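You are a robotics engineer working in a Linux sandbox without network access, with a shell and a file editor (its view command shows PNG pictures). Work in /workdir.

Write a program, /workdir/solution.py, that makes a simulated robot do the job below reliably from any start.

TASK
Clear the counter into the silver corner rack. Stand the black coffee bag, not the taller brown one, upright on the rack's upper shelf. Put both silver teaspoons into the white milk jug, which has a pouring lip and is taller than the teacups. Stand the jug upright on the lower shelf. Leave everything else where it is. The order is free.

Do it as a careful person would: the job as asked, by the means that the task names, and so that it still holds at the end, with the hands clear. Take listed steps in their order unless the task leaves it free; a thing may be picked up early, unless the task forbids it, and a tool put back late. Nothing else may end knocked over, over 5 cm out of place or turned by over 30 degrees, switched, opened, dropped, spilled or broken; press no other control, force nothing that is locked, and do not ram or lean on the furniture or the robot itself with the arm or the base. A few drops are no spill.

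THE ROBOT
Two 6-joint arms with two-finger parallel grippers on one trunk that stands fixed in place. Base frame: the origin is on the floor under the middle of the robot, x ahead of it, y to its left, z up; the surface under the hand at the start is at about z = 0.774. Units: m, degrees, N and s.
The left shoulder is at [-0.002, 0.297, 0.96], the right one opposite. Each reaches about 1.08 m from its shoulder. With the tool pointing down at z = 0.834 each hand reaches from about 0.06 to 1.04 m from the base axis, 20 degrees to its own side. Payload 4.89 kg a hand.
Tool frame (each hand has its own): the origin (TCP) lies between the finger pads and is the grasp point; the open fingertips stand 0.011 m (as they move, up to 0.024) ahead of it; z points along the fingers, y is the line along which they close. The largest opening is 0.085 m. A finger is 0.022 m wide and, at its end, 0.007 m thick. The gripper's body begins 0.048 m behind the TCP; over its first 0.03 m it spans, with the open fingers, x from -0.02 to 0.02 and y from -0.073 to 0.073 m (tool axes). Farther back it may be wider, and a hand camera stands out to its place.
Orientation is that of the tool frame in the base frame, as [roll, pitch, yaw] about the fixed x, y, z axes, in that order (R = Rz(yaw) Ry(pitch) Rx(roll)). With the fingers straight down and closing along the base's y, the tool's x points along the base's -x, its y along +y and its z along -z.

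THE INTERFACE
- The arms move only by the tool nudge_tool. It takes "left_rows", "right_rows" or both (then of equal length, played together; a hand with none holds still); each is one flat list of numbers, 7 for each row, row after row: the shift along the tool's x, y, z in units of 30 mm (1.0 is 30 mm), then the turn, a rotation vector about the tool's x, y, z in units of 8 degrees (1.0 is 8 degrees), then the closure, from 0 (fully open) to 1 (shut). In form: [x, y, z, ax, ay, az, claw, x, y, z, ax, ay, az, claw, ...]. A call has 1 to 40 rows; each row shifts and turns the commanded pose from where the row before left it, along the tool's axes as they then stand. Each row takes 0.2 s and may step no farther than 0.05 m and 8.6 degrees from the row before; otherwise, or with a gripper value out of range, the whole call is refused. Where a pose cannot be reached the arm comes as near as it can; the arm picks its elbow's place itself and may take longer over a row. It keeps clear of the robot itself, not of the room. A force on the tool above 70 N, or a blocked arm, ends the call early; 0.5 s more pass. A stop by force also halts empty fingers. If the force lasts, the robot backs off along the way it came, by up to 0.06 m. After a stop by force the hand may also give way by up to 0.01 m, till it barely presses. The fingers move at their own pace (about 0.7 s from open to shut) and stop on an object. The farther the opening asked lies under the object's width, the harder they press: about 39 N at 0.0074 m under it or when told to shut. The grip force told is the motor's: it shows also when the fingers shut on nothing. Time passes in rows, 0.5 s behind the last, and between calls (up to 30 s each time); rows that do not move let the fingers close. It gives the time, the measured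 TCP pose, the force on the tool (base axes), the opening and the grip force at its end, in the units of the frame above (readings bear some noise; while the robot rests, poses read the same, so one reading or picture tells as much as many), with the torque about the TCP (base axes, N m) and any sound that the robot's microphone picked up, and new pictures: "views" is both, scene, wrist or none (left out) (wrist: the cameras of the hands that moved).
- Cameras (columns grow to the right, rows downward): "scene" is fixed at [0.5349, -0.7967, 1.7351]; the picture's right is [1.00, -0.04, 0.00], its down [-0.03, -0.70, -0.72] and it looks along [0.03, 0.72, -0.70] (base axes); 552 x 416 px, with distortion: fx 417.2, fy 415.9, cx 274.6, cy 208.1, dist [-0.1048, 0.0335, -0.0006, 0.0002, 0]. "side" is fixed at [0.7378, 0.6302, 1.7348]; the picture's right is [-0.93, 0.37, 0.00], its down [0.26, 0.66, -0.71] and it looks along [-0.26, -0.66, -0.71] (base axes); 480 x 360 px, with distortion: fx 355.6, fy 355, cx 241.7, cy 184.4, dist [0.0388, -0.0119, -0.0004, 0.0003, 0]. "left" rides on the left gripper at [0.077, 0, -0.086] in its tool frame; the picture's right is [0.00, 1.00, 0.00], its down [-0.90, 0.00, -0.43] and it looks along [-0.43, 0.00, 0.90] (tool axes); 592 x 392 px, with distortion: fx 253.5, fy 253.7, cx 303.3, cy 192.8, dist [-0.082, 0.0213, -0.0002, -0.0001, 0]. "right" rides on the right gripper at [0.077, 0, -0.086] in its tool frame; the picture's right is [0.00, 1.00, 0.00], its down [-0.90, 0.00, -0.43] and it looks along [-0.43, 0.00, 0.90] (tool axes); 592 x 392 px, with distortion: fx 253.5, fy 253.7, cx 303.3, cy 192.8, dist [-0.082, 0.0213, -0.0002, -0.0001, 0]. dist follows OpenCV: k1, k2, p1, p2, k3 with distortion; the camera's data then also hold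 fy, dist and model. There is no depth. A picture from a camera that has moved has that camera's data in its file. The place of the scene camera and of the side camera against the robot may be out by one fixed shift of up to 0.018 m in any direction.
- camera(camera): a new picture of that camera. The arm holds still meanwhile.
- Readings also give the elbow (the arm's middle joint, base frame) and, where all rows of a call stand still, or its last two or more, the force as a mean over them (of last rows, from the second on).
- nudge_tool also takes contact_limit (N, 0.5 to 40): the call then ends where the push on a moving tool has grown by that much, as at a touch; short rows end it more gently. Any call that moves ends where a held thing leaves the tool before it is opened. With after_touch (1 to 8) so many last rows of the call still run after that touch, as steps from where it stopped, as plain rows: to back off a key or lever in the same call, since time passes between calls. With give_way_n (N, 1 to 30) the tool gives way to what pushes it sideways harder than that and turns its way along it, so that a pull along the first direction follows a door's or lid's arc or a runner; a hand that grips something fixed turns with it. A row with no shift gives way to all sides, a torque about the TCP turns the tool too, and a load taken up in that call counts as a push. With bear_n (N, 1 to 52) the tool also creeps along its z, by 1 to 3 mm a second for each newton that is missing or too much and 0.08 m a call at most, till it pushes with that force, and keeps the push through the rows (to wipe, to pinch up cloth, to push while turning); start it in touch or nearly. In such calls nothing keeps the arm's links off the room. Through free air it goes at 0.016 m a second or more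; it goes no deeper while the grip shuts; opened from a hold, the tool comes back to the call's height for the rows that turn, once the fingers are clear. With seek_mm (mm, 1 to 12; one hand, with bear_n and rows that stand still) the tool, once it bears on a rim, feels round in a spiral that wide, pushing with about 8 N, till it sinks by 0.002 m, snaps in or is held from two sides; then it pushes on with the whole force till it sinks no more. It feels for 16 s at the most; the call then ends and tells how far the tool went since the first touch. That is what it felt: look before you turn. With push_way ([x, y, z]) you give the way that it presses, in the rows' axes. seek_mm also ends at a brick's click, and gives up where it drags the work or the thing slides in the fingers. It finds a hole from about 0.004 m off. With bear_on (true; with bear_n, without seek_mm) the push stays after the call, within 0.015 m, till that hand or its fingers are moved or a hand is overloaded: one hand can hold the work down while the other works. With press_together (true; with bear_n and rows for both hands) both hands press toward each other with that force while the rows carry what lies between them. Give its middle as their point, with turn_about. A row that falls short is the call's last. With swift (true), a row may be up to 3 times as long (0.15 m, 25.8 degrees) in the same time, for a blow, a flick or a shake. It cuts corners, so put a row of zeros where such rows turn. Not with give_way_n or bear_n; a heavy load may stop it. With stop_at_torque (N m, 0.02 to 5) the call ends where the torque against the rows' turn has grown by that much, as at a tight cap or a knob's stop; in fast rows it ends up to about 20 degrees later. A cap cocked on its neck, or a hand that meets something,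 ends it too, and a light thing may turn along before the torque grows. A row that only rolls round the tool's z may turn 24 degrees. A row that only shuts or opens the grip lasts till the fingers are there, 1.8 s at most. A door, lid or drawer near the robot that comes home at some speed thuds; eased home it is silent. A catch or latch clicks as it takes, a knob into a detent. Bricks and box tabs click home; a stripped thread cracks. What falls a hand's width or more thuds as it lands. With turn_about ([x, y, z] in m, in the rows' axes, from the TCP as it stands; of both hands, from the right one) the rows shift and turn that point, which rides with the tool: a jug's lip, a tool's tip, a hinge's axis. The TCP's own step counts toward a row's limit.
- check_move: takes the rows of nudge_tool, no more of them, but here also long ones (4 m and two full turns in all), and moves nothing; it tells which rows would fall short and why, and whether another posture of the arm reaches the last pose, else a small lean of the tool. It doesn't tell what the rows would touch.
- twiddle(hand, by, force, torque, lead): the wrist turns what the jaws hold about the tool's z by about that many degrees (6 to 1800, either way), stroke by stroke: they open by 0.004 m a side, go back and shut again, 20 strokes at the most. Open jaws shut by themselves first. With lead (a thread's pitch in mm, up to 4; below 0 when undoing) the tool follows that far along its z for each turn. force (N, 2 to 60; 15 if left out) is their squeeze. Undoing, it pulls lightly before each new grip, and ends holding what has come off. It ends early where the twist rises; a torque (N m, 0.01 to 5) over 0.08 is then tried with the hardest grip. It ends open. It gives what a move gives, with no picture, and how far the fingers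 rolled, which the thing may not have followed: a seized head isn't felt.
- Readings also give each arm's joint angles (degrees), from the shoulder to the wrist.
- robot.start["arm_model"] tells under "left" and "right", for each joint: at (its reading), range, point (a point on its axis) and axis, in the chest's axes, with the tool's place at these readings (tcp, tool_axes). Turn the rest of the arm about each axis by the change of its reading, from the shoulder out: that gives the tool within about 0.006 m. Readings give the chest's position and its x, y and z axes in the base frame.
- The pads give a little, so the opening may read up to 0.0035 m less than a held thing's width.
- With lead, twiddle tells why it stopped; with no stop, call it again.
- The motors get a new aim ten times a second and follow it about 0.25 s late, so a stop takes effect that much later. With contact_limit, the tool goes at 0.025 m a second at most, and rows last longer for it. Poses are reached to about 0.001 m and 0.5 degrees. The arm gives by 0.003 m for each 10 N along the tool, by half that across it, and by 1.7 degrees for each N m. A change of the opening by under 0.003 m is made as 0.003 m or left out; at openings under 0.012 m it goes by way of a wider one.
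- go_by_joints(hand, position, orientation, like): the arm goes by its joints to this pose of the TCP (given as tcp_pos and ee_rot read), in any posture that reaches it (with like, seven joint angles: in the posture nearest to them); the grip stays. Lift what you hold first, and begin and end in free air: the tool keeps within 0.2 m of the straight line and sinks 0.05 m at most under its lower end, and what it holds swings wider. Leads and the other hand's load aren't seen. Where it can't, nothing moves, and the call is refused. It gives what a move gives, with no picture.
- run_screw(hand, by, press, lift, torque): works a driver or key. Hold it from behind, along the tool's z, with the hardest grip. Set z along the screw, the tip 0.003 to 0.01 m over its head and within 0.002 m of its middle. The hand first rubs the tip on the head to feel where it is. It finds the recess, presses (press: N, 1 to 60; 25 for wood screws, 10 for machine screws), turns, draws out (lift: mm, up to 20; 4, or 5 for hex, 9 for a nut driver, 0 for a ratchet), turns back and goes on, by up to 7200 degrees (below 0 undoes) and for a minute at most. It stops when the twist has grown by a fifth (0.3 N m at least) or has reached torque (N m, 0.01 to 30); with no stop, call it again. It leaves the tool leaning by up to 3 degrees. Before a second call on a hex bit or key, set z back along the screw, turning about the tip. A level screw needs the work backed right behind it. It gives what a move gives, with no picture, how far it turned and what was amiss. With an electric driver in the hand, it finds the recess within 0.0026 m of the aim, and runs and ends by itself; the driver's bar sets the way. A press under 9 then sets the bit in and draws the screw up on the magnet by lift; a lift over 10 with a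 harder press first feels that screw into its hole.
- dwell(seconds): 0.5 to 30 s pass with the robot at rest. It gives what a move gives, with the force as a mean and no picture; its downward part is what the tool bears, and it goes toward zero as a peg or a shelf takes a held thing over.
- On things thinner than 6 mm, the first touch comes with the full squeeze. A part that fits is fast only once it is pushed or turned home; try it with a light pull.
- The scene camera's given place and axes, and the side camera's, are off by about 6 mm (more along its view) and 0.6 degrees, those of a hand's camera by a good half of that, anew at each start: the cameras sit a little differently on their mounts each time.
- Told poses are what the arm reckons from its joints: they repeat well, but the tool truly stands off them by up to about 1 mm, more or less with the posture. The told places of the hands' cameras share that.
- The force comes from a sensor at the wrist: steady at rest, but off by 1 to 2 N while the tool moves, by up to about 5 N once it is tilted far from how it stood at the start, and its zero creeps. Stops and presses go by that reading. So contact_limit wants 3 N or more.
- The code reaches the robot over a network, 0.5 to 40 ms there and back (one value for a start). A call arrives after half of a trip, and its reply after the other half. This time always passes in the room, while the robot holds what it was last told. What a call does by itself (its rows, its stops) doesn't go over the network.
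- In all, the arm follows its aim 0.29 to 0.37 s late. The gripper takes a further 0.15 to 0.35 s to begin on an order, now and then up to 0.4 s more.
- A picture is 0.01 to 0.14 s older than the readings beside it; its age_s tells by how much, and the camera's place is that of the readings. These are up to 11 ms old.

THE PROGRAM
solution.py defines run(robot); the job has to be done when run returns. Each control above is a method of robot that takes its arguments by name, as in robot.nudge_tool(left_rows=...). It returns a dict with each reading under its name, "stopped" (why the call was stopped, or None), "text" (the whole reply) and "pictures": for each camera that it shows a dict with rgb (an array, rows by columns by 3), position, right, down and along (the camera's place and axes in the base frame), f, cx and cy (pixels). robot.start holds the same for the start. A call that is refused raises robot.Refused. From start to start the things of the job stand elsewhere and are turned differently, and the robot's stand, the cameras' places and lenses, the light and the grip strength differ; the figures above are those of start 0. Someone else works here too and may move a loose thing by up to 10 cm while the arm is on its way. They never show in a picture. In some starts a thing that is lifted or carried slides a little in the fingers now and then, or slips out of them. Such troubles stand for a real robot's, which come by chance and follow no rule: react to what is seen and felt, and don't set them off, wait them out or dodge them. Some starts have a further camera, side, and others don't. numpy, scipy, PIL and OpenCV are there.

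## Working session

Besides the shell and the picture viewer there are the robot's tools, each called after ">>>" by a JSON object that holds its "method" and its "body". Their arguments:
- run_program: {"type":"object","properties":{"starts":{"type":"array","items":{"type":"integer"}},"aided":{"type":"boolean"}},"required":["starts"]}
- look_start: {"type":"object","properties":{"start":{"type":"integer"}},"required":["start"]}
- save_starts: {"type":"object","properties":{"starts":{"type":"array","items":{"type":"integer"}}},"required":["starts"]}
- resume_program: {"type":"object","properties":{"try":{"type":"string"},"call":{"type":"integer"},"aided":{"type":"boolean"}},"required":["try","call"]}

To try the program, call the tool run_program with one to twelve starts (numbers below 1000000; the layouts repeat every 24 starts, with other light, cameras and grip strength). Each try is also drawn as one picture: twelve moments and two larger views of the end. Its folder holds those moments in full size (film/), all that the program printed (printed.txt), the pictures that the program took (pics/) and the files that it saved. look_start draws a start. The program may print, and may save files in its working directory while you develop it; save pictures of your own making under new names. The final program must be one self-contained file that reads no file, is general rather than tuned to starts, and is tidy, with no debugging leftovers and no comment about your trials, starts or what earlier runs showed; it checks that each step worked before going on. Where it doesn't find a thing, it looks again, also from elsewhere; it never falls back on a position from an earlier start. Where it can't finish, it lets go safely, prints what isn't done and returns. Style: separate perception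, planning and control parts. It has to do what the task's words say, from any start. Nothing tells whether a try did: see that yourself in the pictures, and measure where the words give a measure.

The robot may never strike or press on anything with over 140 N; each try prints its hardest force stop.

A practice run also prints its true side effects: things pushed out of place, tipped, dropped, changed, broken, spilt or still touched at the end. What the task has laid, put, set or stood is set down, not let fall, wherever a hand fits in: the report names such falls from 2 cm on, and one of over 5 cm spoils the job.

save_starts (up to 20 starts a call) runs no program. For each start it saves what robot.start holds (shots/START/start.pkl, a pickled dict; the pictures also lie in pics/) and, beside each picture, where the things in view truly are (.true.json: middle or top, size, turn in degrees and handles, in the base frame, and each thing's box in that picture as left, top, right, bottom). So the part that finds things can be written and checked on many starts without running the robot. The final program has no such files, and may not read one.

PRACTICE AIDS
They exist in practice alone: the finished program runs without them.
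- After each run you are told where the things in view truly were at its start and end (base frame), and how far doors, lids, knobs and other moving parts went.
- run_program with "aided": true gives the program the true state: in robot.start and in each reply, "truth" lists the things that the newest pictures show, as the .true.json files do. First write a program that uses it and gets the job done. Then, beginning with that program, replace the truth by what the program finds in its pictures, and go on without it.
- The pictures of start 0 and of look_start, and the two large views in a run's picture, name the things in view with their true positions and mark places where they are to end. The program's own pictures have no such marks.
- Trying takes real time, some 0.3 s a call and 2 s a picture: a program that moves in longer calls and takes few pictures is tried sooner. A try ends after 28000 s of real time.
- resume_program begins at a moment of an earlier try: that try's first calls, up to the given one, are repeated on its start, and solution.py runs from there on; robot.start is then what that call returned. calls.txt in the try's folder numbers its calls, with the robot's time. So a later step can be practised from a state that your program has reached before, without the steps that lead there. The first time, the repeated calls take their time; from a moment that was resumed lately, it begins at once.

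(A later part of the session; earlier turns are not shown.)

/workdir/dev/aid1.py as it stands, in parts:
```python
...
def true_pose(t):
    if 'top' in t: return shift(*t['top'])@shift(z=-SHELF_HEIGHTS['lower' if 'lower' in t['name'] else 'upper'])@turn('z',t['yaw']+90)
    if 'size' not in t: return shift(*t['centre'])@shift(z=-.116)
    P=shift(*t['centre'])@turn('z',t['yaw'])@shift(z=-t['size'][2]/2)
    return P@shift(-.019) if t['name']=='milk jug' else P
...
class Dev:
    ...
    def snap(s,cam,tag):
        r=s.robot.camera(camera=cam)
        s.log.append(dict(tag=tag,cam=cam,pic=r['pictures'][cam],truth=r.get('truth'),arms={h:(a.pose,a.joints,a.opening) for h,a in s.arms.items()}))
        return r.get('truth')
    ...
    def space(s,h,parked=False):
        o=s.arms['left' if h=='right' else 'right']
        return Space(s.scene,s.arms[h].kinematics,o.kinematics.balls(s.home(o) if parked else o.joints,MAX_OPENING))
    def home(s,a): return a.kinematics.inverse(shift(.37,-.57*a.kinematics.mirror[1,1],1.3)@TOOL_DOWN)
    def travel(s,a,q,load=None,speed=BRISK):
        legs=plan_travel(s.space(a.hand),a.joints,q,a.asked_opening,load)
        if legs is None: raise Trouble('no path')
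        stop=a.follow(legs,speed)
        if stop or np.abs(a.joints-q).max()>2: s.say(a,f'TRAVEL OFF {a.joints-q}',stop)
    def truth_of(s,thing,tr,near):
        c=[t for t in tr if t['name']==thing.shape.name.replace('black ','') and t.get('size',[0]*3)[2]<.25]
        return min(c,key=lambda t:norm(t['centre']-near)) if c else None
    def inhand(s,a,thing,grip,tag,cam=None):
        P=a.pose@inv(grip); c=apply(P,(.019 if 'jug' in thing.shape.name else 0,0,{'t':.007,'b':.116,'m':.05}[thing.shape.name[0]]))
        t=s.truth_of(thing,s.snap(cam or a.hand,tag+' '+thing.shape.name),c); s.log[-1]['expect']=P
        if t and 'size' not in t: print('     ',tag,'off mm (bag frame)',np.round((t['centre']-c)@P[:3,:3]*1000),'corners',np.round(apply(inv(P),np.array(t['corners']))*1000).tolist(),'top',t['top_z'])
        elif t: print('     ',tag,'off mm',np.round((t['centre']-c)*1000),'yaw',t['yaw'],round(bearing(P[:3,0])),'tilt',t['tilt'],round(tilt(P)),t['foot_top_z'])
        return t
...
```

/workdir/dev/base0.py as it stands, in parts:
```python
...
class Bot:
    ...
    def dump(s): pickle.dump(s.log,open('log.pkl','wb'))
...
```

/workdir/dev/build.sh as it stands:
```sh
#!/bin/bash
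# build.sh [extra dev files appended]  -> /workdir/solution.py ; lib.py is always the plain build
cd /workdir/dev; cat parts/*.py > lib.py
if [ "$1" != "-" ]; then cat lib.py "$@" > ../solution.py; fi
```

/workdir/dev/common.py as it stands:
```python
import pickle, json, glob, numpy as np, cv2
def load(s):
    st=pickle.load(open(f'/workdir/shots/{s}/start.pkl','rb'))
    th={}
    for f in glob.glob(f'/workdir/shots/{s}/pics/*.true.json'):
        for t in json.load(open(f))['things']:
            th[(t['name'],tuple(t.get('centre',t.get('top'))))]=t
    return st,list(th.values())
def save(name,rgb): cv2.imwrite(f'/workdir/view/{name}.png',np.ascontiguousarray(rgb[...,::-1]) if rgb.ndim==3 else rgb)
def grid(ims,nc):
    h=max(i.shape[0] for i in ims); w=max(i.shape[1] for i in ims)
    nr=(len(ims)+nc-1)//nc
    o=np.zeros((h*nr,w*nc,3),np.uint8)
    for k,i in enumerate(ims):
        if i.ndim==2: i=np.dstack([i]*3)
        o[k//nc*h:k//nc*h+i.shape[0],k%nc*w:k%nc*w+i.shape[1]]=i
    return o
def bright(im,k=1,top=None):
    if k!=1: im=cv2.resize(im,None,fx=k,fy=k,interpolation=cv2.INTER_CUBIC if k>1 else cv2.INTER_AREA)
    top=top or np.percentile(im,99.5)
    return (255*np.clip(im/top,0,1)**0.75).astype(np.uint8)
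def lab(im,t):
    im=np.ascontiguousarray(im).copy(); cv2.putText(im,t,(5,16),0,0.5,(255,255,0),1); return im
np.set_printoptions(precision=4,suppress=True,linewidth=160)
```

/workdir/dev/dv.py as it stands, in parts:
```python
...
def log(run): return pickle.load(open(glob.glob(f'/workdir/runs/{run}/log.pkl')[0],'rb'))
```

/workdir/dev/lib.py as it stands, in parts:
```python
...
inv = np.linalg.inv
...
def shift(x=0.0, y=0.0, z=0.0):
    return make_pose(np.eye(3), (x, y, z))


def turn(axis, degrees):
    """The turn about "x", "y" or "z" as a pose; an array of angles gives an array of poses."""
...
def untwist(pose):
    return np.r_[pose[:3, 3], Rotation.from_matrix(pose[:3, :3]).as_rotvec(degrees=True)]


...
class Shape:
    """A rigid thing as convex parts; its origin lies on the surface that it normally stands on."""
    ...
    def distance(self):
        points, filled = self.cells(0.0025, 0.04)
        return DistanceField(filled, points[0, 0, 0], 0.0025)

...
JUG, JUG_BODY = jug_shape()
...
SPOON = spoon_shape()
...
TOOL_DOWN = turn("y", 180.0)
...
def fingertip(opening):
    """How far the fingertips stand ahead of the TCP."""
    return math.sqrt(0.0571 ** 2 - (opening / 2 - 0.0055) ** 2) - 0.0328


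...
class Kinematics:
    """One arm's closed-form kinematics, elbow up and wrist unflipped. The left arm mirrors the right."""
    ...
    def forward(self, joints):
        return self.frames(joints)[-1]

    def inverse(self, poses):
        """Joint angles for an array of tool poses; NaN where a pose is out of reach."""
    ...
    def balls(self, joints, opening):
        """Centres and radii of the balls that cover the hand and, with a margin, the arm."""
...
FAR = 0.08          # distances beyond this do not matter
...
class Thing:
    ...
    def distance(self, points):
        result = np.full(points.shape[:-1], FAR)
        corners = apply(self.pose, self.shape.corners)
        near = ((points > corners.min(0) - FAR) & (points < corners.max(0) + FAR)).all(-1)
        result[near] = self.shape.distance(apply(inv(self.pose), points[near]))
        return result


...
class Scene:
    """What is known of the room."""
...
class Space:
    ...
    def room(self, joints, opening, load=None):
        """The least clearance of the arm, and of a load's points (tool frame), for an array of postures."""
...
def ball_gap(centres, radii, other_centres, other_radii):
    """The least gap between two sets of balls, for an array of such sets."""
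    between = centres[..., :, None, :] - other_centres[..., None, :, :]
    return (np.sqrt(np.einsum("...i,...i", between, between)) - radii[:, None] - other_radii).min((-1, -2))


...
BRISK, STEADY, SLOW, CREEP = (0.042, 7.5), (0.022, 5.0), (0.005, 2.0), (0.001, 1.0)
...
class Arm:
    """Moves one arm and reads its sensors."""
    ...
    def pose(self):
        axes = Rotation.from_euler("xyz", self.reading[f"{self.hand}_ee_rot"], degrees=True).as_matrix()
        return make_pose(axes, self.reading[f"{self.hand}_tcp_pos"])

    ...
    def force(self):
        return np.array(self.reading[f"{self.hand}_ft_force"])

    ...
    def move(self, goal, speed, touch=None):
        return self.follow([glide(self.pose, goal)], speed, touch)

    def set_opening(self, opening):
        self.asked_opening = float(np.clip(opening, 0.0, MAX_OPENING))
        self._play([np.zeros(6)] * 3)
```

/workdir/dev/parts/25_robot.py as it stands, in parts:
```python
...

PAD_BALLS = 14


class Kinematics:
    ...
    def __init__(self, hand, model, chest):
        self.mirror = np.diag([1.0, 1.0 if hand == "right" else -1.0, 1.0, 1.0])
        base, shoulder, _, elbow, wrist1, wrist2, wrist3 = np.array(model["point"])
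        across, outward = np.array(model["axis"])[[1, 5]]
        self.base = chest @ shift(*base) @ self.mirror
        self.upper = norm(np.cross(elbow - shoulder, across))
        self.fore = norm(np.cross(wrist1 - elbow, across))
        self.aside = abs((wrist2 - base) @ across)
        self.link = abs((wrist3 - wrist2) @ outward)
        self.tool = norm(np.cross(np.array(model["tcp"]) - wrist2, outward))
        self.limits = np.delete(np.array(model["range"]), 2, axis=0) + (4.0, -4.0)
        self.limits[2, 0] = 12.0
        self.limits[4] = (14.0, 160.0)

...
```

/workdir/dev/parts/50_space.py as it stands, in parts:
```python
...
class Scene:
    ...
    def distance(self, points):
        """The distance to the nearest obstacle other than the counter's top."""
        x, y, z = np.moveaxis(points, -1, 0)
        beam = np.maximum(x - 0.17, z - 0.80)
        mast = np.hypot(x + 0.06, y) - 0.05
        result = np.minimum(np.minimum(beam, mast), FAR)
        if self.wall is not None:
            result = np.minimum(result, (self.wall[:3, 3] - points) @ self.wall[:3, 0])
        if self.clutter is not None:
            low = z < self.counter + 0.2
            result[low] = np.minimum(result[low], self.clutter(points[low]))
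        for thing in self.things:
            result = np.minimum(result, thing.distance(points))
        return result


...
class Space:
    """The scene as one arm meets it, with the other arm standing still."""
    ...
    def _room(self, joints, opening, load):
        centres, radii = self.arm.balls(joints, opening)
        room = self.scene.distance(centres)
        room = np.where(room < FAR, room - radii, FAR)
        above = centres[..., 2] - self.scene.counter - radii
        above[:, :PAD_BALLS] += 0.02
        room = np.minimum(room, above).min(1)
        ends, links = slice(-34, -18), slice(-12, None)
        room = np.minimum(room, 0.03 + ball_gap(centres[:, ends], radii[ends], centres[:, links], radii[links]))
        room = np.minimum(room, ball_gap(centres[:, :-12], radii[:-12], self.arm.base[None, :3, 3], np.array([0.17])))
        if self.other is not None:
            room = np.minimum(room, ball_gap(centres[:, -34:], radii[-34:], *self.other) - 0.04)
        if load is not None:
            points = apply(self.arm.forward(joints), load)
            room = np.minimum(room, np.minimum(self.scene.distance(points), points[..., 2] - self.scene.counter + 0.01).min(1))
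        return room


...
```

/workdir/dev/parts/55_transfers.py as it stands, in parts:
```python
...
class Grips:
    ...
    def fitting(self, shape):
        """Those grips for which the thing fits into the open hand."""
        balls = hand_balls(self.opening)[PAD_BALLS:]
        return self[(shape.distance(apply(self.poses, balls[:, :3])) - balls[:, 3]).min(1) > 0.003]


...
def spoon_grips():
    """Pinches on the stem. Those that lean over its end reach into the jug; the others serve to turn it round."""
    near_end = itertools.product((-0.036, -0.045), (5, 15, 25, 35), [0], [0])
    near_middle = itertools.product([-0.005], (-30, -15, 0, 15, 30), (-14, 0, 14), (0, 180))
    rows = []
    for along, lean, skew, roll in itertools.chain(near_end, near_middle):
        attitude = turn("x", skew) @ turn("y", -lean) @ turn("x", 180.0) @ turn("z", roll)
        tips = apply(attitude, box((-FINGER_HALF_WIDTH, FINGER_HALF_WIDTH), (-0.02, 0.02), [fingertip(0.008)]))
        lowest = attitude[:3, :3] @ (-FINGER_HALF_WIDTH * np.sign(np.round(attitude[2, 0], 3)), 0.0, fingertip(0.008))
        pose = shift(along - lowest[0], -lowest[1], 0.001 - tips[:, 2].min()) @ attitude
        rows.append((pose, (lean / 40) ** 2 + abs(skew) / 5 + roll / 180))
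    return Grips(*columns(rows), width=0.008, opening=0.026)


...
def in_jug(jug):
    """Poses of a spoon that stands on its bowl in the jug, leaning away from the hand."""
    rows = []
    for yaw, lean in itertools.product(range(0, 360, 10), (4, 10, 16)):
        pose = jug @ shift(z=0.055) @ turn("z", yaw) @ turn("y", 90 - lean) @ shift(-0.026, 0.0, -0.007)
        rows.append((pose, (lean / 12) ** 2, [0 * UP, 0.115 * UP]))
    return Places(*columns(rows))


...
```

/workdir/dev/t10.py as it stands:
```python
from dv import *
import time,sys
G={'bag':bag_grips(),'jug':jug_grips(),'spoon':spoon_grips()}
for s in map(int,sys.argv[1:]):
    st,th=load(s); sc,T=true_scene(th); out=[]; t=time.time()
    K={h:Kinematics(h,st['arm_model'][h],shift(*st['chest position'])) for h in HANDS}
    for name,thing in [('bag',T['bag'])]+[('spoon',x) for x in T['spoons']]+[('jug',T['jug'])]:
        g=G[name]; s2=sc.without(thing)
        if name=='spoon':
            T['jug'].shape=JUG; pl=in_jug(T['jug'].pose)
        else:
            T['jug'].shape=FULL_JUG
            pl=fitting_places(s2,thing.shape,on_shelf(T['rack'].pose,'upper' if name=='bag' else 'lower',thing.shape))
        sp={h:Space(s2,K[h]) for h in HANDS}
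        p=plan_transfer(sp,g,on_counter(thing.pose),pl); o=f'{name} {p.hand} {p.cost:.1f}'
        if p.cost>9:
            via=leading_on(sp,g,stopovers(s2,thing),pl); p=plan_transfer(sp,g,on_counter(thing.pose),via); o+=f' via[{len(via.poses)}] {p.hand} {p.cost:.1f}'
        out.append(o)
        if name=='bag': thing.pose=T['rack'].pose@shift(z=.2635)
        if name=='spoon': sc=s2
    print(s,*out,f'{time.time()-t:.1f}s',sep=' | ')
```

```bash
cd /workdir/dev; export OMP_NUM_THREADS=1 OPENBLAS_NUM_THREADS=1; grep -n -E "^1(2[6-9]|3[0-9]) " ../runs/005_start4/calls.txt | head -20; python - <<'E'
from dv import *
L=log('005_start4')
for e in L[-8:]: print(e['tag'],e['arms']['left'][1],e['arms']['right'][1])
ims=[]
for s in (0,3,4):
    L=log(f'005_start{s}')
    for tag in ('lifted black coffee bag','lifted','carried','left black coffee bag'):
        e=[e for e in L if e['tag']==tag][0]; ims.append(lab(cv2.resize(bright(e['pic']['rgb']),(480,340)),f'{s} {tag}'))
save('a',grid(ims,4))
E
```

```text
126:126 229.1 s nudge_tool
127:127 229.2 s camera
128:128 231.3 s nudge_tool
129:129 231.3 s camera
130:130 231.3 s camera
131:131 232.3 s nudge_tool
132:132 233.1 s nudge_tool
133:133 241.9 s nudge_tool
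134:134 250.6 s nudge_tool
135:135 259.2 s nudge_tool
136:136 267.9 s nudge_tool
137:137 276.6 s nudge_tool
138:138 285.3 s nudge_tool
139:139 292.0 s nudge_tool
pre milk jug [ 60.2  52.8  60.4  74.3 139.7 136.8] [-48.8 -18.2  81.2  63.   89.9 -48.7]
shut milk jug [ 54.8  50.   74.8  91.1 142.9 130.1] [-48.8 -18.2  81.2  63.   89.9 -48.7]
lifted milk jug [ 54.9  45.   72.6  83.9 142.8 130.1] [-48.8 -18.2  81.2  63.   89.9 -48.7]
carried milk jug [ 51.5  45.4  83.1 137.  149.6  80.4] [-48.8 -18.2  81.2  63.   89.9 -48.7]
carried [ 51.5  45.4  83.1 137.  149.6  80.4] [-48.8 -18.2  81.2  63.   89.9 -48.7]
down milk jug [ 51.5  45.4  83.1 137.  149.6  80.5] [-48.8 -18.2  81.2  63.   89.9 -48.7]
left milk jug [ 57.7  41.6  79.4 119.7 150.   91.8] [-48.8 -18.2  81.2  63.   89.9 -48.7]
end [-48.6 -18.   80.6  62.4  90.1 -48.4] [-48.8 -18.1  81.   62.9  89.9 -48.7]
```

View /workdir/view/a.png

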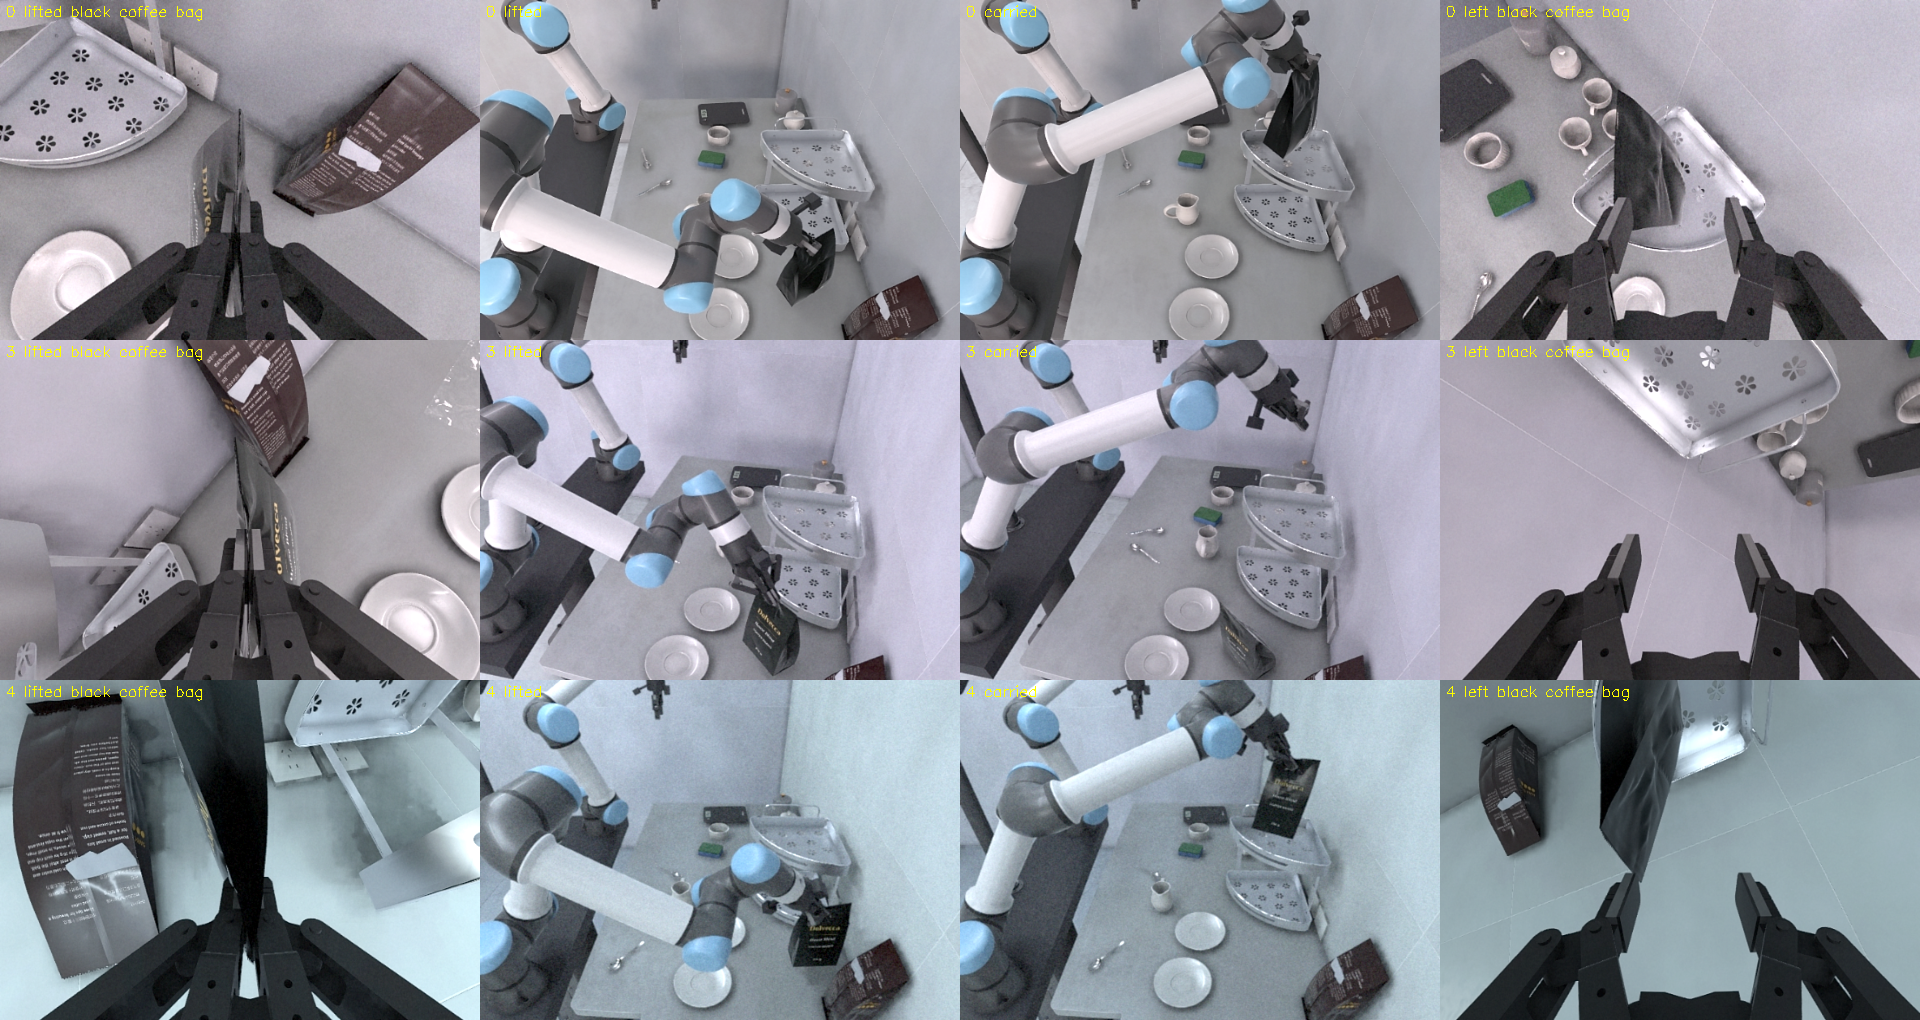

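```bash
cd /workdir/dev; cat > ex2.py <<'E'

np.set_printoptions(precision=3,suppress=True,linewidth=200)
def run(robot):
    print([l for l in robot.start['text'].split('\n') if not l.startswith(('left_','right_','chest'))], [k for k in robot.start if not k.startswith(('left_','right_'))])
    a=Arm(robot,'left'); K=a.kinematics; q=a.joints
    for dq in [(0,0,0,25,0,-25),(0,0,0,0,10,0),(0,0,0,0,-30,0),(0,-10,0,0,0,80),(0,-10,0,0,0,-100)]:
        P=K.forward(np.linspace(q,q+dq,21)); rows=[]
        for x,y in zip(P,P[1:]):
            s=untwist(inv(x)@y); rows+=[*(s[:3]/.03),*(s[3:]/8),1.]
        r=robot.check_move(left_rows=[float(v) for v in rows]); print(dq,r)
E
./build.sh ex2.py
```

```text
(no output)
```

>>> {"method": "resume_program", "body": {"try": "005_start4", "call": 128}}

```text
start 4: the program ran to its end; ended at 231 s after 5 calls; force stops 0; side effects: milk jug is still touched; picture: runs/006_start4/film.png
truly, at the start (base frame, m): coffee bag middle [0.856, -0.315, 0.884], turned -179.0 degrees; corner rack upper shelf top [0.861, -0.055, 1.032], turned -93.0 degrees; teaspoon middle [0.327, -0.291, 0.775], turned -127.0 degrees; milk jug middle [0.483, -0.058, 0.818], turned 88.0 degrees; teaspoon middle [0.413, 0.117, 0.775], turned -40.0 degrees; corner rack lower shelf top [0.861, -0.055, 0.782], turned -93.0 degrees
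truly, at the end (base frame, m): coffee bag middle [0.823, -0.108, 1.146]; corner rack upper shelf top [0.861, -0.055, 1.032], turned -93.0 degrees; teaspoon middle [0.562, -0.121, 0.917], turned 67.0 degrees; milk jug middle [0.579, -0.086, 0.894], turned 64.0 degrees; teaspoon middle [0.4, 0.079, 0.776], turned -51.0 degrees; corner rack lower shelf top [0.861, -0.055, 0.782], turned -93.0 degrees; saucer middle [0.609, -0.203, 0.779], turned -93.0 degrees; corner rack middle [0.837, -0.076, 0.944], turned -93.0 degrees; saucer middle [0.557, -0.389, 0.779], turned -53.0 degrees; sponge middle [0.58, 0.247, 0.784], turned -18.0 degrees; teacup middle [0.815, 0.239, 0.799], turned -108.0 degrees
truly, parts that move: kitchen scale tare button slides from 0 (shut) to 2 (open) mm: -0 at the start, -0 to -0 on the way, -0 at the end
['time: 231.3', "left hand out of reach, approached as far as the arm can: row 7 (row 7: the arm would meet the robot's body; short by 0.012 m and 3.0 degrees)", "left joints allow a turn about the tool's z of: [0.0, -90.0]"] ['stopped', 'text', 'time', 'left hand out of reach, approached as far as the arm can', "left joints allow a turn about the tool's z of", 'chest position', 'chest axes', 'pictures', 'arm_model']
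(0, 0, 0, 25, 0, -25) {'stopped': None, 'text': "left hand would fall short: row 1, 2, 3, 4, 5, 6, 7, 8, 9, 10, 11, 12, 13, 14, 15, 16, 17, 18, 19, 20 (row 1: the arm would meet the robot's body; short by 0.003 m and 1.0 degrees; no clear posture reaches the last pose from here; it does with the tool turned by [-6.0, -3.0, -14.0] degrees about the base axes)", 'left hand would fall short': "row 1, 2, 3, 4, 5, 6, 7, 8, 9, 10, 11, 12, 13, 14, 15, 16, 17, 18, 19, 20 (row 1: the arm would meet the robot's body; short by 0.003 m and 1.0 degrees; no clear posture reaches the last pose from here; it does with the tool turned by [-6.0, -3.0, -14.0] degrees about the base axes)", 'pictures': {}}
(0, 0, 0, 0, 10, 0) {'stopped': None, 'text': 'every row is in reach', 'every row is in reach': '', 'pictures': {}}
(0, 0, 0, 0, -30, 0) {'stopped': None, 'text': 'every row is in reach', 'every row is in reach': '', 'pictures': {}}
(0, -10, 0, 0, 0, 80) {'stopped': None, 'text': 'every row is in reach', 'every row is in reach': '', 'pictures': {}}
(0, -10, 0, 0, 0, -100) {'stopped': None, 'text': "left hand would fall short: row 1, 2, 3, 4, 5, 6, 7, 8, 9, 10, 11, 12, 13, 14, 15, 16, 17, 18, 19, 20 (row 1: the arm would meet the robot's body; short by 0.006 m and 5.0 degrees; another posture of the arm reaches the last pose)", 'left hand would fall short': "row 1, 2, 3, 4, 5, 6, 7, 8, 9, 10, 11, 12, 13, 14, 15, 16, 17, 18, 19, 20 (row 1: the arm would meet the robot's body; short by 0.006 m and 5.0 degrees; another posture of the arm reaches the last pose)", 'pictures': {}}
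```

```bash
cd /workdir/dev
cat > ex2.py <<'E'

import re
def run(robot):
    d=Dev(robot); a=d.arms['right']; K=a.kinematics; rng=np.random.default_rng(1); out=[]
    for x in d.arms.values(): d.travel(x,d.home(x))
    q=a.joints
    while len(out)<350:
        g=rng.uniform([-80,-50,12,-40,14,-171],[110,100,160,230,160,171])
        if rng.uniform()<.5: g[4]=rng.choice([rng.uniform(14,45),rng.uniform(125,160)])
        Q=np.linspace(q,g,41); P=K.forward(Q)
        if P[-1,2,3]<.78 or P[-1,0,3]<.2: continue
        if d.space('right').room(Q,.085).min()>.045: continue
        rows=[]
        for x,y in zip(P,P[1:]):
            s=untwist(inv(x)@y); rows+=[*(s[:3]/.03),*(s[3:]/8),0.]
        try: t=robot.check_move(right_rows=[float(v) for v in rows])['text']
        except robot.Refused as e: t='refused '+str(e)
        out.append((Q,t))
    pickle.dump(out,open('self.pkl','wb'))
    # spoon pinches
    a=d.arms['left']; K=a.kinematics
    t=[t for t in robot.start['truth'] if t['name']=='teaspoon'][0]; sp=Thing(SPOON,true_pose(t)); z0=sp.pose[2,3]; first=True
    for along,lean,ease in [(-.02,35,.001),(-.028,35,.001),(-.036,35,.001),(-.036,35,.0003),(-.045,35,.0003),(-.028,20,.001),(-.036,20,.001),(-.036,20,.0003),(-.045,20,.0003),(-.028,5,.001),(-.045,5,.001),(-.005,20,.001),(.008,20,.003),(-.028,35,.002),(-.028,35,.003)]:
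        grip=shift(along,0,.001)@turn('y',-lean)@turn('x',180.)@shift(.011,0,-fingertip(.008)); G=sp.pose@grip
        a.asked_opening=.018
        if first: d.travel(a,K.inverse(shift(z=.06)@G)); first=False
        a.move(shift(z=.03)@G,STEADY); a.move(shift(z=.004)@G,SLOW); st=a.move(shift(z=-.005)@G,(.0005,1),3); dz=a.pose[2,3]-G[2,3]; F=a.force[2]
        a.move(shift(z=ease)@a.pose,CREEP); F1=a.force[2]; a.set_opening(0); o1=a.opening; F2=a.force[2]; grip=inv(sp.pose)@a.pose; H=a.pose
        st=a.move(shift(z=.03)@a.pose,(.012,3))
        print(along,lean,ease,f'dz {dz:.4f} Fz',np.round(np.array([F,F1,F2])-a.force[2],1),'open',o1,a.opening,bool(st)); d.inhand(a,sp,grip,'lifted')
        a.move(shift(z=.001)@H,SLOW) if a.opening>.002 else None
        a.set_opening(.018); a.move(shift(z=.03)@H,STEADY)
        t=d.truth_of(sp,d.snap('left','x'),sp.middle); sp.pose=true_pose(t); sp.pose[2,3]=z0
    pickle.dump(d.log,open('log.pkl','wb'))
E
./build.sh aid1.py ex2.py
```

```text
(no output)
```

>>> {"method": "run_program", "body": {"starts": [0], "aided": true}}

```text
start 0: the program ran to its end; ended at 270 s after 517 calls; force stops 0; side effects: none; picture: runs/007_start0/film.png
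truly, at the start (base frame, m): coffee bag middle [0.8, -0.383, 0.89], turned 26.0 degrees; corner rack upper shelf top [0.852, -0.065, 1.038], turned -91.0 degrees; teaspoon middle [0.349, 0.082, 0.781], turned 30.0 degrees; milk jug middle [0.519, -0.068, 0.824], turned -165.0 degrees; teaspoon middle [0.297, 0.253, 0.781], turned -74.0 degrees; corner rack lower shelf top [0.852, -0.065, 0.788], turned -91.0 degrees
truly, at the end (base frame, m): coffee bag middle [0.8, -0.383, 0.89], turned 26.0 degrees; corner rack upper shelf top [0.852, -0.065, 1.038], turned -91.0 degrees; teaspoon middle [0.338, 0.101, 0.781], turned 51.0 degrees; milk jug middle [0.519, -0.068, 0.824], turned -165.0 degrees; teaspoon middle [0.297, 0.253, 0.781], turned -74.0 degrees; corner rack lower shelf top [0.852, -0.065, 0.788], turned -91.0 degrees; sponge middle [0.557, 0.223, 0.791]; ramekin middle [0.588, 0.363, 0.797], turned -91.0 degrees; saucer middle [0.607, -0.225, 0.785], turned -91.0 degrees
truly, parts that move: kitchen scale tare button slides from 0 (shut) to 2 (open) mm: -0 at the start, -0 to -0 on the way, -0 at the end
-0.02 35 0.001 dz -0.0003 Fz [1.  0.3 0.5] open 0.0072 0.0072 False
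      lifted off mm [0. 1. 0.] yaw 30.0 30 tilt 0 0 [0.804, 0.819]
-0.028 35 0.001 dz -0.0004 Fz [1.2 0.4 0.6] open 0.0076 0.0076 False
      lifted off mm [-0.  0.  0.] yaw 30.0 30 tilt 0 0 [0.804, 0.819]
-0.036 35 0.001 dz -0.0006 Fz [0.6 0.7 0.5] open 0.0084 0.0084 False
      lifted off mm [0. 0. 1.] yaw 30.0 30 tilt 0 0 [0.804, 0.818]
-0.036 35 0.0003 dz -0.0003 Fz [1.3 0.8 0.6] open 0.0079 0.0079 False
      lifted off mm [-1.  0.  0.] yaw 29.0 30 tilt 0 0 [0.804, 0.819]
-0.045 35 0.0003 dz -0.0004 Fz [1.6 1.1 0.8] open 0.0089 0.0089 False
      lifted off mm [0. 1. 0.] yaw 29.0 29 tilt 0 0 [0.804, 0.818]
-0.028 20 0.001 dz -0.0003 Fz [1.  0.9 0.8] open 0.0076 0.0076 False
      lifted off mm [-0.  0.  0.] yaw 28.0 29 tilt 2 0 [0.804, 0.819]
-0.036 20 0.001 dz -0.0004 Fz [0.7 0.7 3.4] open 0.0029 0.0029 False
      lifted off mm [-2.  3.  4.] yaw 38.0 28 tilt 91 0 [0.794, 0.834]
-0.036 20 0.0003 dz -0.0005 Fz [1.2 1.  0.8] open 0.0079 0.0079 False
      lifted off mm [0. 0. 1.] yaw 44.0 44 tilt 3 0 [0.804, 0.82]
-0.045 20 0.0003 dz -0.0004 Fz [1.6 1.2 0.8] open 0.0089 0.0089 False
      lifted off mm [-1. -0.  1.] yaw 44.0 44 tilt 5 0 [0.803, 0.821]
-0.028 5 0.001 dz -0.0004 Fz [0.6 0.2 0.4] open 0.0076 0.0076 False
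      lifted off mm [-2.  0.  0.] yaw 44.0 44 tilt 4 0 [0.803, 0.819]
-0.045 5 0.001 dz -0.0002 Fz [ 0.7  0.1 10.4] open 0.0 0.0 True
      lifted off mm [ -2.   3. -19.] yaw 53.0 44 tilt 0 0 [0.774, 0.789]
-0.005 20 0.001 dz -0.0003 Fz [1.2 0.7 0.7] open 0.0065 0.0065 False
      lifted off mm [ 1. -1.  0.] yaw 52.0 53 tilt 0 0 [0.805, 0.819]
0.008 20 0.003 dz -0.0003 Fz [1.  0.6 1.9] open 0.0065 0.0065 False
      lifted off mm [ 1.  3. -0.] yaw 52.0 52 tilt 1 0 [0.804, 0.819]
-0.028 35 0.002 dz -0.0005 Fz [1.2 0.3 0.3] open 0.0076 0.0076 False
      lifted off mm [-0.  0.  1.] yaw 51.0 52 tilt 0 0 [0.804, 0.819]
-0.028 35 0.003 dz -0.0003 Fz [0.9 0.3 0.3] open 0.0076 0.0076 False
      lifted off mm [-1.  1.  1.] yaw 51.0 51 tilt 0 0 [0.804, 0.819]
```

```bash
cd /workdir/dev; export OMP_NUM_THREADS=1 OPENBLAS_NUM_THREADS=1
cat > t11.py <<'E'
from dv import *
import re,collections
st,th=load(0); K=Kinematics('right',st['arm_model']['right'],shift(*st['chest position'])); KL=Kinematics('left',st['arm_model']['left'],shift(*st['chest position']))
other=KL.balls(KL.inverse(shift(.37,.57,1.3)@TOOL_DOWN),.085)
out=pickle.load(open('../runs/007_start0/self.pkl','rb')); C=collections.Counter(); ok=[]
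def parts(q):
    c,r=K.balls(q,.085)
    return np.array([ball_gap(c[...,:55,:],r[:55],c[...,-12:,:],r[-12:]),ball_gap(c[...,53:55,:],r[53:55],c[...,57:60,:],r[57:60]),ball_gap(c[...,55:57,:],r[55:57],c[...,-12:,:],r[-12:]),ball_gap(c[...,57:63,:],r[57:63],c[...,-3:,:],r[-3:]),ball_gap(c[...,:-12,:],r[:-12],K.base[None,:3,3],np.array([.17])),(Scene().distance(c)-r+(Scene().distance(c)>=FAR)).min(-1),ball_gap(c,r,*other)])
for Q,t in out:
    m=re.search(r'\(row (\d+): ([^;]*)',t); C[m.group(2) if m else t[:30]]+=1
    n=int(m.group(1)) if m else 41
    if not t.startswith('refused'): ok.append(Q[:n])
    if m: print(Q[n].round(),parts(Q[n]).round(3),m.group(2)[:22]) if C[m.group(2)]<45 else 0
print(C); P=parts(np.vstack(ok)); print(P.min(1),np.percentile(P,1,axis=1))
E
python t11.py
```

```text
[ 10.  22. 119.   6. 129.  52.] [-0.013  0.076  0.051  0.198  0.018  1.005  0.327] the arm would meet the
[-45.  46.  52.   4. 125.  76.] [-0.025  0.095  0.05   0.314  0.312  1.005  0.574] the arm would meet the
[ 21.  51. 132.  -7. 122. -48.] [-0.044  0.024  0.044  0.139  0.003 -0.025  0.315] the arm would meet the
[ -0.  24.  93.   7. 133.  42.] [-0.003  0.067  0.051  0.27   0.151  1.005  0.363] the arm would meet the
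[-42.  16. 138.  34.  54. 134.] [0.069 0.157 0.065 0.145 0.025 1.005 0.472] the arm would meet the
[  3.  -1. 121.   1. 130.  36.] [-0.007  0.064  0.048  0.186  0.036  1.005  0.344] the arm would meet the
[-36.  47. 126.  23.  82. -35.] [ 0.008  0.077  0.064  0.187 -0.01   1.005  0.55 ] the arm would meet the
[  64.   37.   92.   73.  111. -149.] [0.085 0.118 0.078 0.24  0.253 0.005 0.057] the arm would meet the
[ 63.  66.  47. 201. 139. -99.] [0.043 0.041 0.04  0.308 0.521 1.005 0.019] the arm would meet the
[-44.  64.  93.  -5. 152. -32.] [-0.041 -0.035  0.044  0.26   0.21   1.005  0.614] the arm would meet the
[ -1.  30. 102.  -0. 132. -59.] [-0.032  0.006  0.047  0.249  0.129  1.005  0.381] the arm would meet the
[-56.  11.  87.  -5. 123. -49.] [-0.038  0.022  0.045  0.267  0.192  1.005  0.487] the arm would meet the
[ 43.  60.  65.   2. 115.  74.] [-0.024  0.101  0.049  0.299  0.246  1.005  0.202] the arm would meet the
[ 58.  54.  74.  96. 154.  26.] [0.046 0.023 0.076 0.257 0.413 1.005 0.121] the arm would meet the
[ 29.  84. 111.  -7. 115. -71.] [-0.023  0.046  0.045  0.219  0.077 -0.047  0.311] the arm would meet the
[  64.   62.   58.  177.  139. -108.] [0.057 0.054 0.052 0.302 0.482 1.005 0.039] the arm would meet the
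[-15.  -3.  49.  -1. 135. -49.] [-0.03  -0.003  0.047  0.313  0.359  1.005  0.342] the arm would meet the
[  -9.   51.  141.   11.   46. -100.] [-0.     0.13   0.052  0.12   0.006 -0.001  0.364] the arm would meet the
[-15.  16.  28. -20.  96.  -7.] [-0.023  0.068  0.04   0.312  0.36   1.005  0.39 ] the arm would meet the
[ 66.  55.  52. 173. 142.  39.] [ 0.057  0.054  0.054  0.306  0.504  0.004 -0.018] the arm would meet the
[ 18.  42. 113.  48. 153.  34.] [0.022 0.034 0.068 0.222 0.12  1.005 0.315] the arm would meet the
[  10.   71.  106.   -5.  105. -128.] [-0.019  0.109  0.047  0.233  0.112  1.005  0.418] the arm would meet the
[ -24.    1.   83.  -13.   99. -148.] [-0.019  0.124  0.044  0.265  0.211  1.005  0.361] the arm would meet the
[ 80. -25. 131. 117. 159. -74.] [ 0.048  0.005  0.073  0.138  0.112 -0.     0.231] the arm would meet the
[ -66.   76.  135.   82.   53. -118.] [ 0.118  0.135  0.072  0.134  0.089 -0.091  0.636] the arm would meet the
[ 47.  10.  26.   3. 145. 124.] [-0.02   0.104  0.048  0.331  0.448  1.005  0.27 ] the arm would meet the
[-49.   7. 124.   1.  75. -51.] [-0.018  0.088  0.054  0.174  0.061  1.005  0.444] the arm would meet the
[ 13.  79.  29. 172. 148.  47.] [0.047 0.052 0.054 0.323 0.563 1.005 0.412] the arm would meet the
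[-75. -37.  30. 121.  47. -48.] [0.124 0.107 0.061 0.298 0.542 0.019 0.213] the arm would meet the
[  16.    5.   25.    1.  126. -129.] [-0.02   0.09   0.048  0.331  0.387  1.005  0.338] the arm would meet the
[ 66.  38.  32.  90. 138.  68.] [ 0.056  0.081  0.077  0.293  0.539  1.005 -0.017] the arm would meet the
[  6.  18. 149. -36.  36. -22.] [ 0.022  0.108  0.017  0.062 -0.059  1.005  0.261] the arm would meet the
[ 17.  49. 104.   0. 117. -87.] [-0.024  0.055  0.049  0.244  0.091  1.005  0.336] the arm would meet the
[-67.  70. 141.  78.  43. 132.] [ 0.122  0.16   0.068  0.112  0.049 -0.089  0.613] the arm would meet the
[-19.  56. 147.  26.  29.  77.] [ 0.093  0.141  0.052  0.112 -0.019 -0.036  0.371] the arm would meet the
[ -8.  62.  79. -14. 108.  -4.] [-0.023  0.06   0.042  0.269  0.255  1.005  0.47 ] the arm would meet the
[  4.   0. 109.  -7. 136. -28.] [-0.048  0.001  0.043  0.224  0.114  1.005  0.343] the arm would meet the
[ 73.  19.  54.  71. 145.  84.] [ 0.035  0.085  0.074  0.281  0.493  1.005 -0.017] the arm would meet the
[ 33.  69. 122.  -0.  98. -29.] [-0.002  0.063  0.05   0.183  0.049 -0.054  0.266] the arm would meet the
[-23.  20.  61.  -6. 124.  35.] [-0.023  0.069  0.045  0.297  0.273  1.005  0.432] the arm would meet the
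[ 45.  62. 114.   5. 140. -16.] [-0.044  0.002  0.049  0.218  0.084 -0.06   0.193] the arm would meet the
[ 63.  26.  81. 207. 153. 111.] [ 0.014  0.092  0.035  0.272  0.393  1.005 -0.006] the arm would meet the
[ 62.  11.  95. 112. 143. -69.] [ 0.05  -0.001  0.075  0.233  0.314  1.005  0.005] the arm would meet the
[-54.  25.  66.   2. 142.  30.] [-0.029  0.047  0.048  0.297  0.288  1.005  0.537] the arm would meet the
[  14.   53.   94.  198.  151. -102.] [0.032 0.041 0.04  0.266 0.331 1.005 0.365] the arm would meet the
[ -17.   34.   81.   12.  137. -140.] [0.001 0.089 0.053 0.284 0.214 1.005 0.459] the arm would meet the
[ -18.   39.   62.    3.  123. -115.] [-0.027  0.08   0.049  0.303  0.265  1.005  0.473] the arm would meet the
[ 16.  64. 116.  -7. 124.  26.] [-0.019  0.063  0.044  0.201  0.082  1.005  0.374] the arm would meet the
[ -2.  11.  54. -15. 123.   4.] [-0.023  0.049  0.04   0.295  0.317  1.005  0.348] the arm would meet the
[ 40.  73. 110. -21.  85.  81.] [ 0.014  0.125  0.041  0.211  0.161 -0.036  0.22 ] the arm would meet the
[ -27.   75.   31.    2.  117. -111.] [-0.023  0.082  0.05   0.328  0.361  1.005  0.563] the arm would meet the
[ -33.   26.   83.    3.  121. -111.] [-0.027  0.076  0.05   0.279  0.18   1.005  0.483] the arm would meet the
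[ 69.  66.  28. 102. 154. 124.] [ 0.047  0.096  0.076  0.295  0.545 -0.008 -0.025] the arm would meet the
[ 65.  65.  55. 195. 142. 156.] [0.043 0.111 0.042 0.307 0.496 1.005 0.027] the arm would meet the
[  64.   18.   82.   77.  141. -155.] [ 0.056  0.096  0.076  0.251  0.385  1.005 -0.019] the arm would meet the
[ 69.  45.  65. 190. 156. -30.] [-0.002 -0.041  0.043  0.301  0.462 -0.002 -0.085] the arm would meet the
[ 68.  48.  19. 168. 138.  -4.] [ 0.062  0.019  0.057  0.326  0.578 -0.001 -0.01 ] the arm would meet the
[ 85.  20.  59. 147. 151. 101.] [ 0.053  0.088  0.065  0.285  0.467  0.009 -0.009] the arm would meet the
[ 65.  34.  45.  49. 150. 157.] [ 0.021  0.105  0.069  0.296  0.477  1.005 -0.008] the arm would meet the
Counter({'every row is in reach': 238, "the arm would meet the robot's body": 97, 'the arm would meet the other arm': 15})
[-0.049  -0.0468 -0.0025  0.0432 -0.0771 -0.105  -0.0468] [-0.0209 -0.0131  0.0154  0.0925 -0.0134  0.0032  0.117 ]
```

```bash
cd /workdir/dev; export OMP_NUM_THREADS=1 OPENBLAS_NUM_THREADS=1
python - <<'E'
p='parts/25_robot.py'; s=open(p).read()
s=s.replace("(14.0, 160.0)","(18.0, 143.0)")
s=s.replace("PAD_BALLS = 14\n","# Which of an arm's balls cover what.\nPADS, HAND_BODY, CAMERA, WRIST, LINKS = slice(0, 14), slice(38, 55), slice(53, 55), slice(57, 60), slice(63, None)\n")
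open(p,'w').write(s)
p='parts/50_space.py'; s=open(p).read()
a=s.index("        above[:, :PAD_BALLS]"); b=s.index("        if load is not None")
s=s[:a]+'''        above[:, PADS] += 0.02

        def some(which):
            return centres[:, which], radii[which]

        room = np.min([np.minimum(room, above).min(1),
                       ball_gap(*some(HAND_BODY), *some(LINKS)),
                       ball_gap(*some(CAMERA), *some(WRIST)),
                       ball_gap(*some(slice(LINKS.start)), self.arm.base[None, :3, 3], np.array([0.195]))], axis=0)
        if self.other is not None:
            room = np.minimum(room, ball_gap(*some(slice(PADS.stop, None, 2)), *self.other) - 0.06)
'''+s[b:]
s=s.replace("np.hypot(x + 0.06, y) - 0.05","np.hypot(x + 0.06, y) - 0.07")
open(p,'w').write(s)
p='parts/55_transfers.py'; s=open(p).read()
s=s.replace("[PAD_BALLS:]","[PADS.stop:]").replace("(-0.036, -0.045), (5, 15, 25, 35)","[-0.026], (5, 12, 20, 28, 35)")
s=s.replace("shift(z=0.055) @ turn(\"z\", yaw)","shift(z=0.05) @ turn(\"z\", yaw)")
open(p,'w').write(s)
p='t10.py'; s=open(p).read()
s=s.replace("pl=in_jug(T['jug'].pose)","pl=in_jug(T['jug'].pose); T['jug'].shape=LOW").replace("for s in map","LOW=Shape('x',JUG.parts[:2]+JUG.parts[5:])\nfor s in map")
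open(p,'w').write(s)
E
./build.sh -; python t10.py $(seq 0 23) | sed 's/right/R/g; s/left/L/g; s/None inf/-/g'; python - <<'E'
from dv import *
import re
st,th=load(0); K=Kinematics('right',st['arm_model']['right'],shift(*st['chest position'])); KL=Kinematics('left',st['arm_model']['left'],shift(*st['chest position']))
sp=Space(Scene(0),K,KL.balls(KL.inverse(shift(.37,.57,1.3)@TOOL_DOWN),.085))
for Q,t in pickle.load(open('../runs/007_start0/self.pkl','rb')):
    m=re.search(r'\(row (\d+): ([^;]*)',t)
    if m:
        q=Q[int(m.group(1))]; r=sp.room(q[None],.085)[0]
        if r>.004 and q[4]<143: print(q,r)
E
```

```text
0 | bag R 0.9 | spoon L 5.0 | spoon R 15.3 via[133] R 7.1 | jug L 6.1 | 2.1s
1 | bag - via[139] - | spoon L 5.0 | spoon R 6.9 | jug R 6.8 | 1.7s
2 | bag - via[121] - | spoon R 5.0 | spoon R 5.0 | jug L 13.4 via[136] L 6.6 | 3.2s
3 | bag R 0.9 | spoon R 5.0 | spoon L 5.0 | jug L 5.5 | 1.5s
4 | bag R 0.9 | spoon R 5.0 | spoon R 5.0 | jug L 7.4 | 1.6s
5 | bag R 8.0 | spoon L 6.9 | spoon L 5.0 | jug L 5.4 | 1.1s
6 | bag R 1.1 | spoon R 5.0 | spoon L 5.0 | jug R 10.5 via[124] R 6.5 | 3.8s
7 | bag R 0.9 | spoon L 5.0 | spoon L 5.0 | jug R 6.4 | 2.1s
8 | bag - via[105] R 1.8 | spoon L 5.0 | spoon L 5.0 | jug R 5.7 | 2.0s
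9 | bag R 0.9 | spoon L 5.0 | spoon R 5.0 | jug - via[128] R 6.8 | 3.2s
10 | bag R 1.3 | spoon L 12.3 via[139] L 7.1 | spoon - via[126] R 7.2 | jug R 5.1 | 3.4s
11 | bag R 1.2 | spoon L 5.0 | spoon L 5.0 | jug L 5.4 | 1.6s
12 | bag R 1.9 | spoon L 5.0 | spoon R 5.0 | jug R 7.9 | 1.1s
13 | bag R 1.0 | spoon L 7.7 | spoon R 5.0 | jug R 5.2 | 1.9s
14 | bag R 0.9 | spoon L 5.0 | spoon - via[122] L 7.3 | jug R 5.8 | 2.4s
15 | bag R 0.9 | spoon L 12.7 via[128] L 7.0 | spoon L 5.0 | jug R 5.7 | 2.5s
16 | bag R 1.0 | spoon R 5.0 | spoon L 5.2 | jug R 6.3 | 1.5s
17 | bag R 0.9 | spoon L 5.0 | spoon - via[121] L 7.9 | jug L 5.6 | 2.5s
18 | bag R 1.0 | spoon L 37.0 via[141] L 7.2 | spoon R 5.0 | jug L 5.4 | 2.4s
19 | bag R 19.7 via[134] R 21.2 | spoon L 6.9 | spoon R 5.0 | jug R 6.6 | 2.0s
20 | bag R 1.6 | spoon R 5.0 | spoon - via[110] L 8.5 | jug R 6.0 | 1.3s
21 | bag - via[131] - | spoon L 5.0 | spoon - via[117] R 8.1 | jug - via[126] R 6.7 | 4.8s
22 | bag R 1.6 | spoon R 5.0 | spoon R 6.9 | jug R 5.6 | 1.5s
23 | bag R 1.8 | spoon R 5.0 | spoon R 5.0 | jug R 32.1 via[119] R 9.9 | 3.3s
[-44.9974  45.9746  51.5866   4.3164 125.4258  76.1877] 0.01912169953053129
[ -0.1355  23.5416  92.6584   6.5654 132.9752  42.3963] 0.012719152741397566
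[ 43.4159  59.9915  64.5694   1.8056 115.1103  74.4226] 0.02678512398248921
[-14.7821  15.6169  28.3979 -20.1216  96.0252  -7.2361] 0.024940666045773843
[   9.5698   70.8682  106.4296   -4.7348  104.8443 -128.3491] 0.03099475903275002
[ -24.1181    1.1227   83.1785  -12.6481   99.0837 -148.4693] 0.02865852034407304
[-49.1048   6.6927 124.3726   1.2907  75.2006 -50.8067] 0.035422194982303534
[  15.6745    5.1205   24.6336    1.2542  126.1278 -129.1833] 0.015130156796332866
[ 16.9567  49.0992 103.6801   0.3943 117.0068 -86.7612] 0.01814685593685343
[ -7.5234  61.6245  78.8116 -14.4437 107.5743  -4.1137] 0.004217030259396612
[-22.6931  19.6025  60.5222  -5.6019 123.655   35.164 ] 0.005817309817289715
[ -17.288    33.7732   80.9491   12.2777  136.994  -139.8116] 0.01279073234747162
[ -18.3129   38.5829   61.6852    2.7577  122.6494 -115.0819] 0.018509365279210488
[ -27.0815   75.3936   31.0907    2.4157  116.8311 -110.5518] 0.024558926411389667
[ -32.696    26.2554   82.7474    3.1311  121.4044 -110.7216] 0.02041720568216067
[ -13.6397   51.1348  108.2188    3.986   128.4382 -122.6574] 0.017722943108345365
[ -25.8448   17.8666   29.7176   -8.9892  101.0778 -134.0779] 0.03201676131528687
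[ -43.6038   24.5132   55.4326   21.4638  140.9421 -123.4023] 0.02511226500396488
[ 41.9834  80.8859  50.8348 -19.6807  94.5389  10.0866] 0.02742775719914134
[  17.4383  -13.6393  101.0082   16.2106  139.3184 -112.4885] 0.021954071178359347
[   3.6984   29.8922  122.3127    9.1024   91.7084 -102.5178] 0.004446345696531545
[ 14.9808   5.1567  76.9129   2.9905 120.4513  67.2653] 0.02105458965906297
[  8.9547  38.6587  53.3294   3.76   127.4965 -86.9857] 0.01894134355375013
[-63.408   67.4366  36.064    4.1832 121.3888  87.1866] 0.02464832531800837
[ 23.3079  16.4285  48.6803   2.6693 128.7827  57.3331] 0.015333475027917765
[ 15.876   -1.1439  73.2129  -1.8848 117.998  -79.9504] 0.004961730657647531
[  1.6229  -4.2843  83.5254  -4.6454 117.9965  39.789 ] 0.01309667528496268
[ -6.0665  40.9162  84.1633  -1.2252 125.273   46.0496] 0.012260781804396048
[  23.5952   41.2926  101.784     3.0149  119.4312 -102.7677] 0.023380569923073496
[ -41.0323   59.4711  114.2551   19.6065  139.9659 -116.7977] 0.016501596809316427
[-55.1569  48.0572  74.9173   5.8319 135.9644 -86.1796] 0.016226984432284153
[ 34.5645  75.4856  65.4084   3.8979 122.8861 -85.7344] 0.021723213561996677
```

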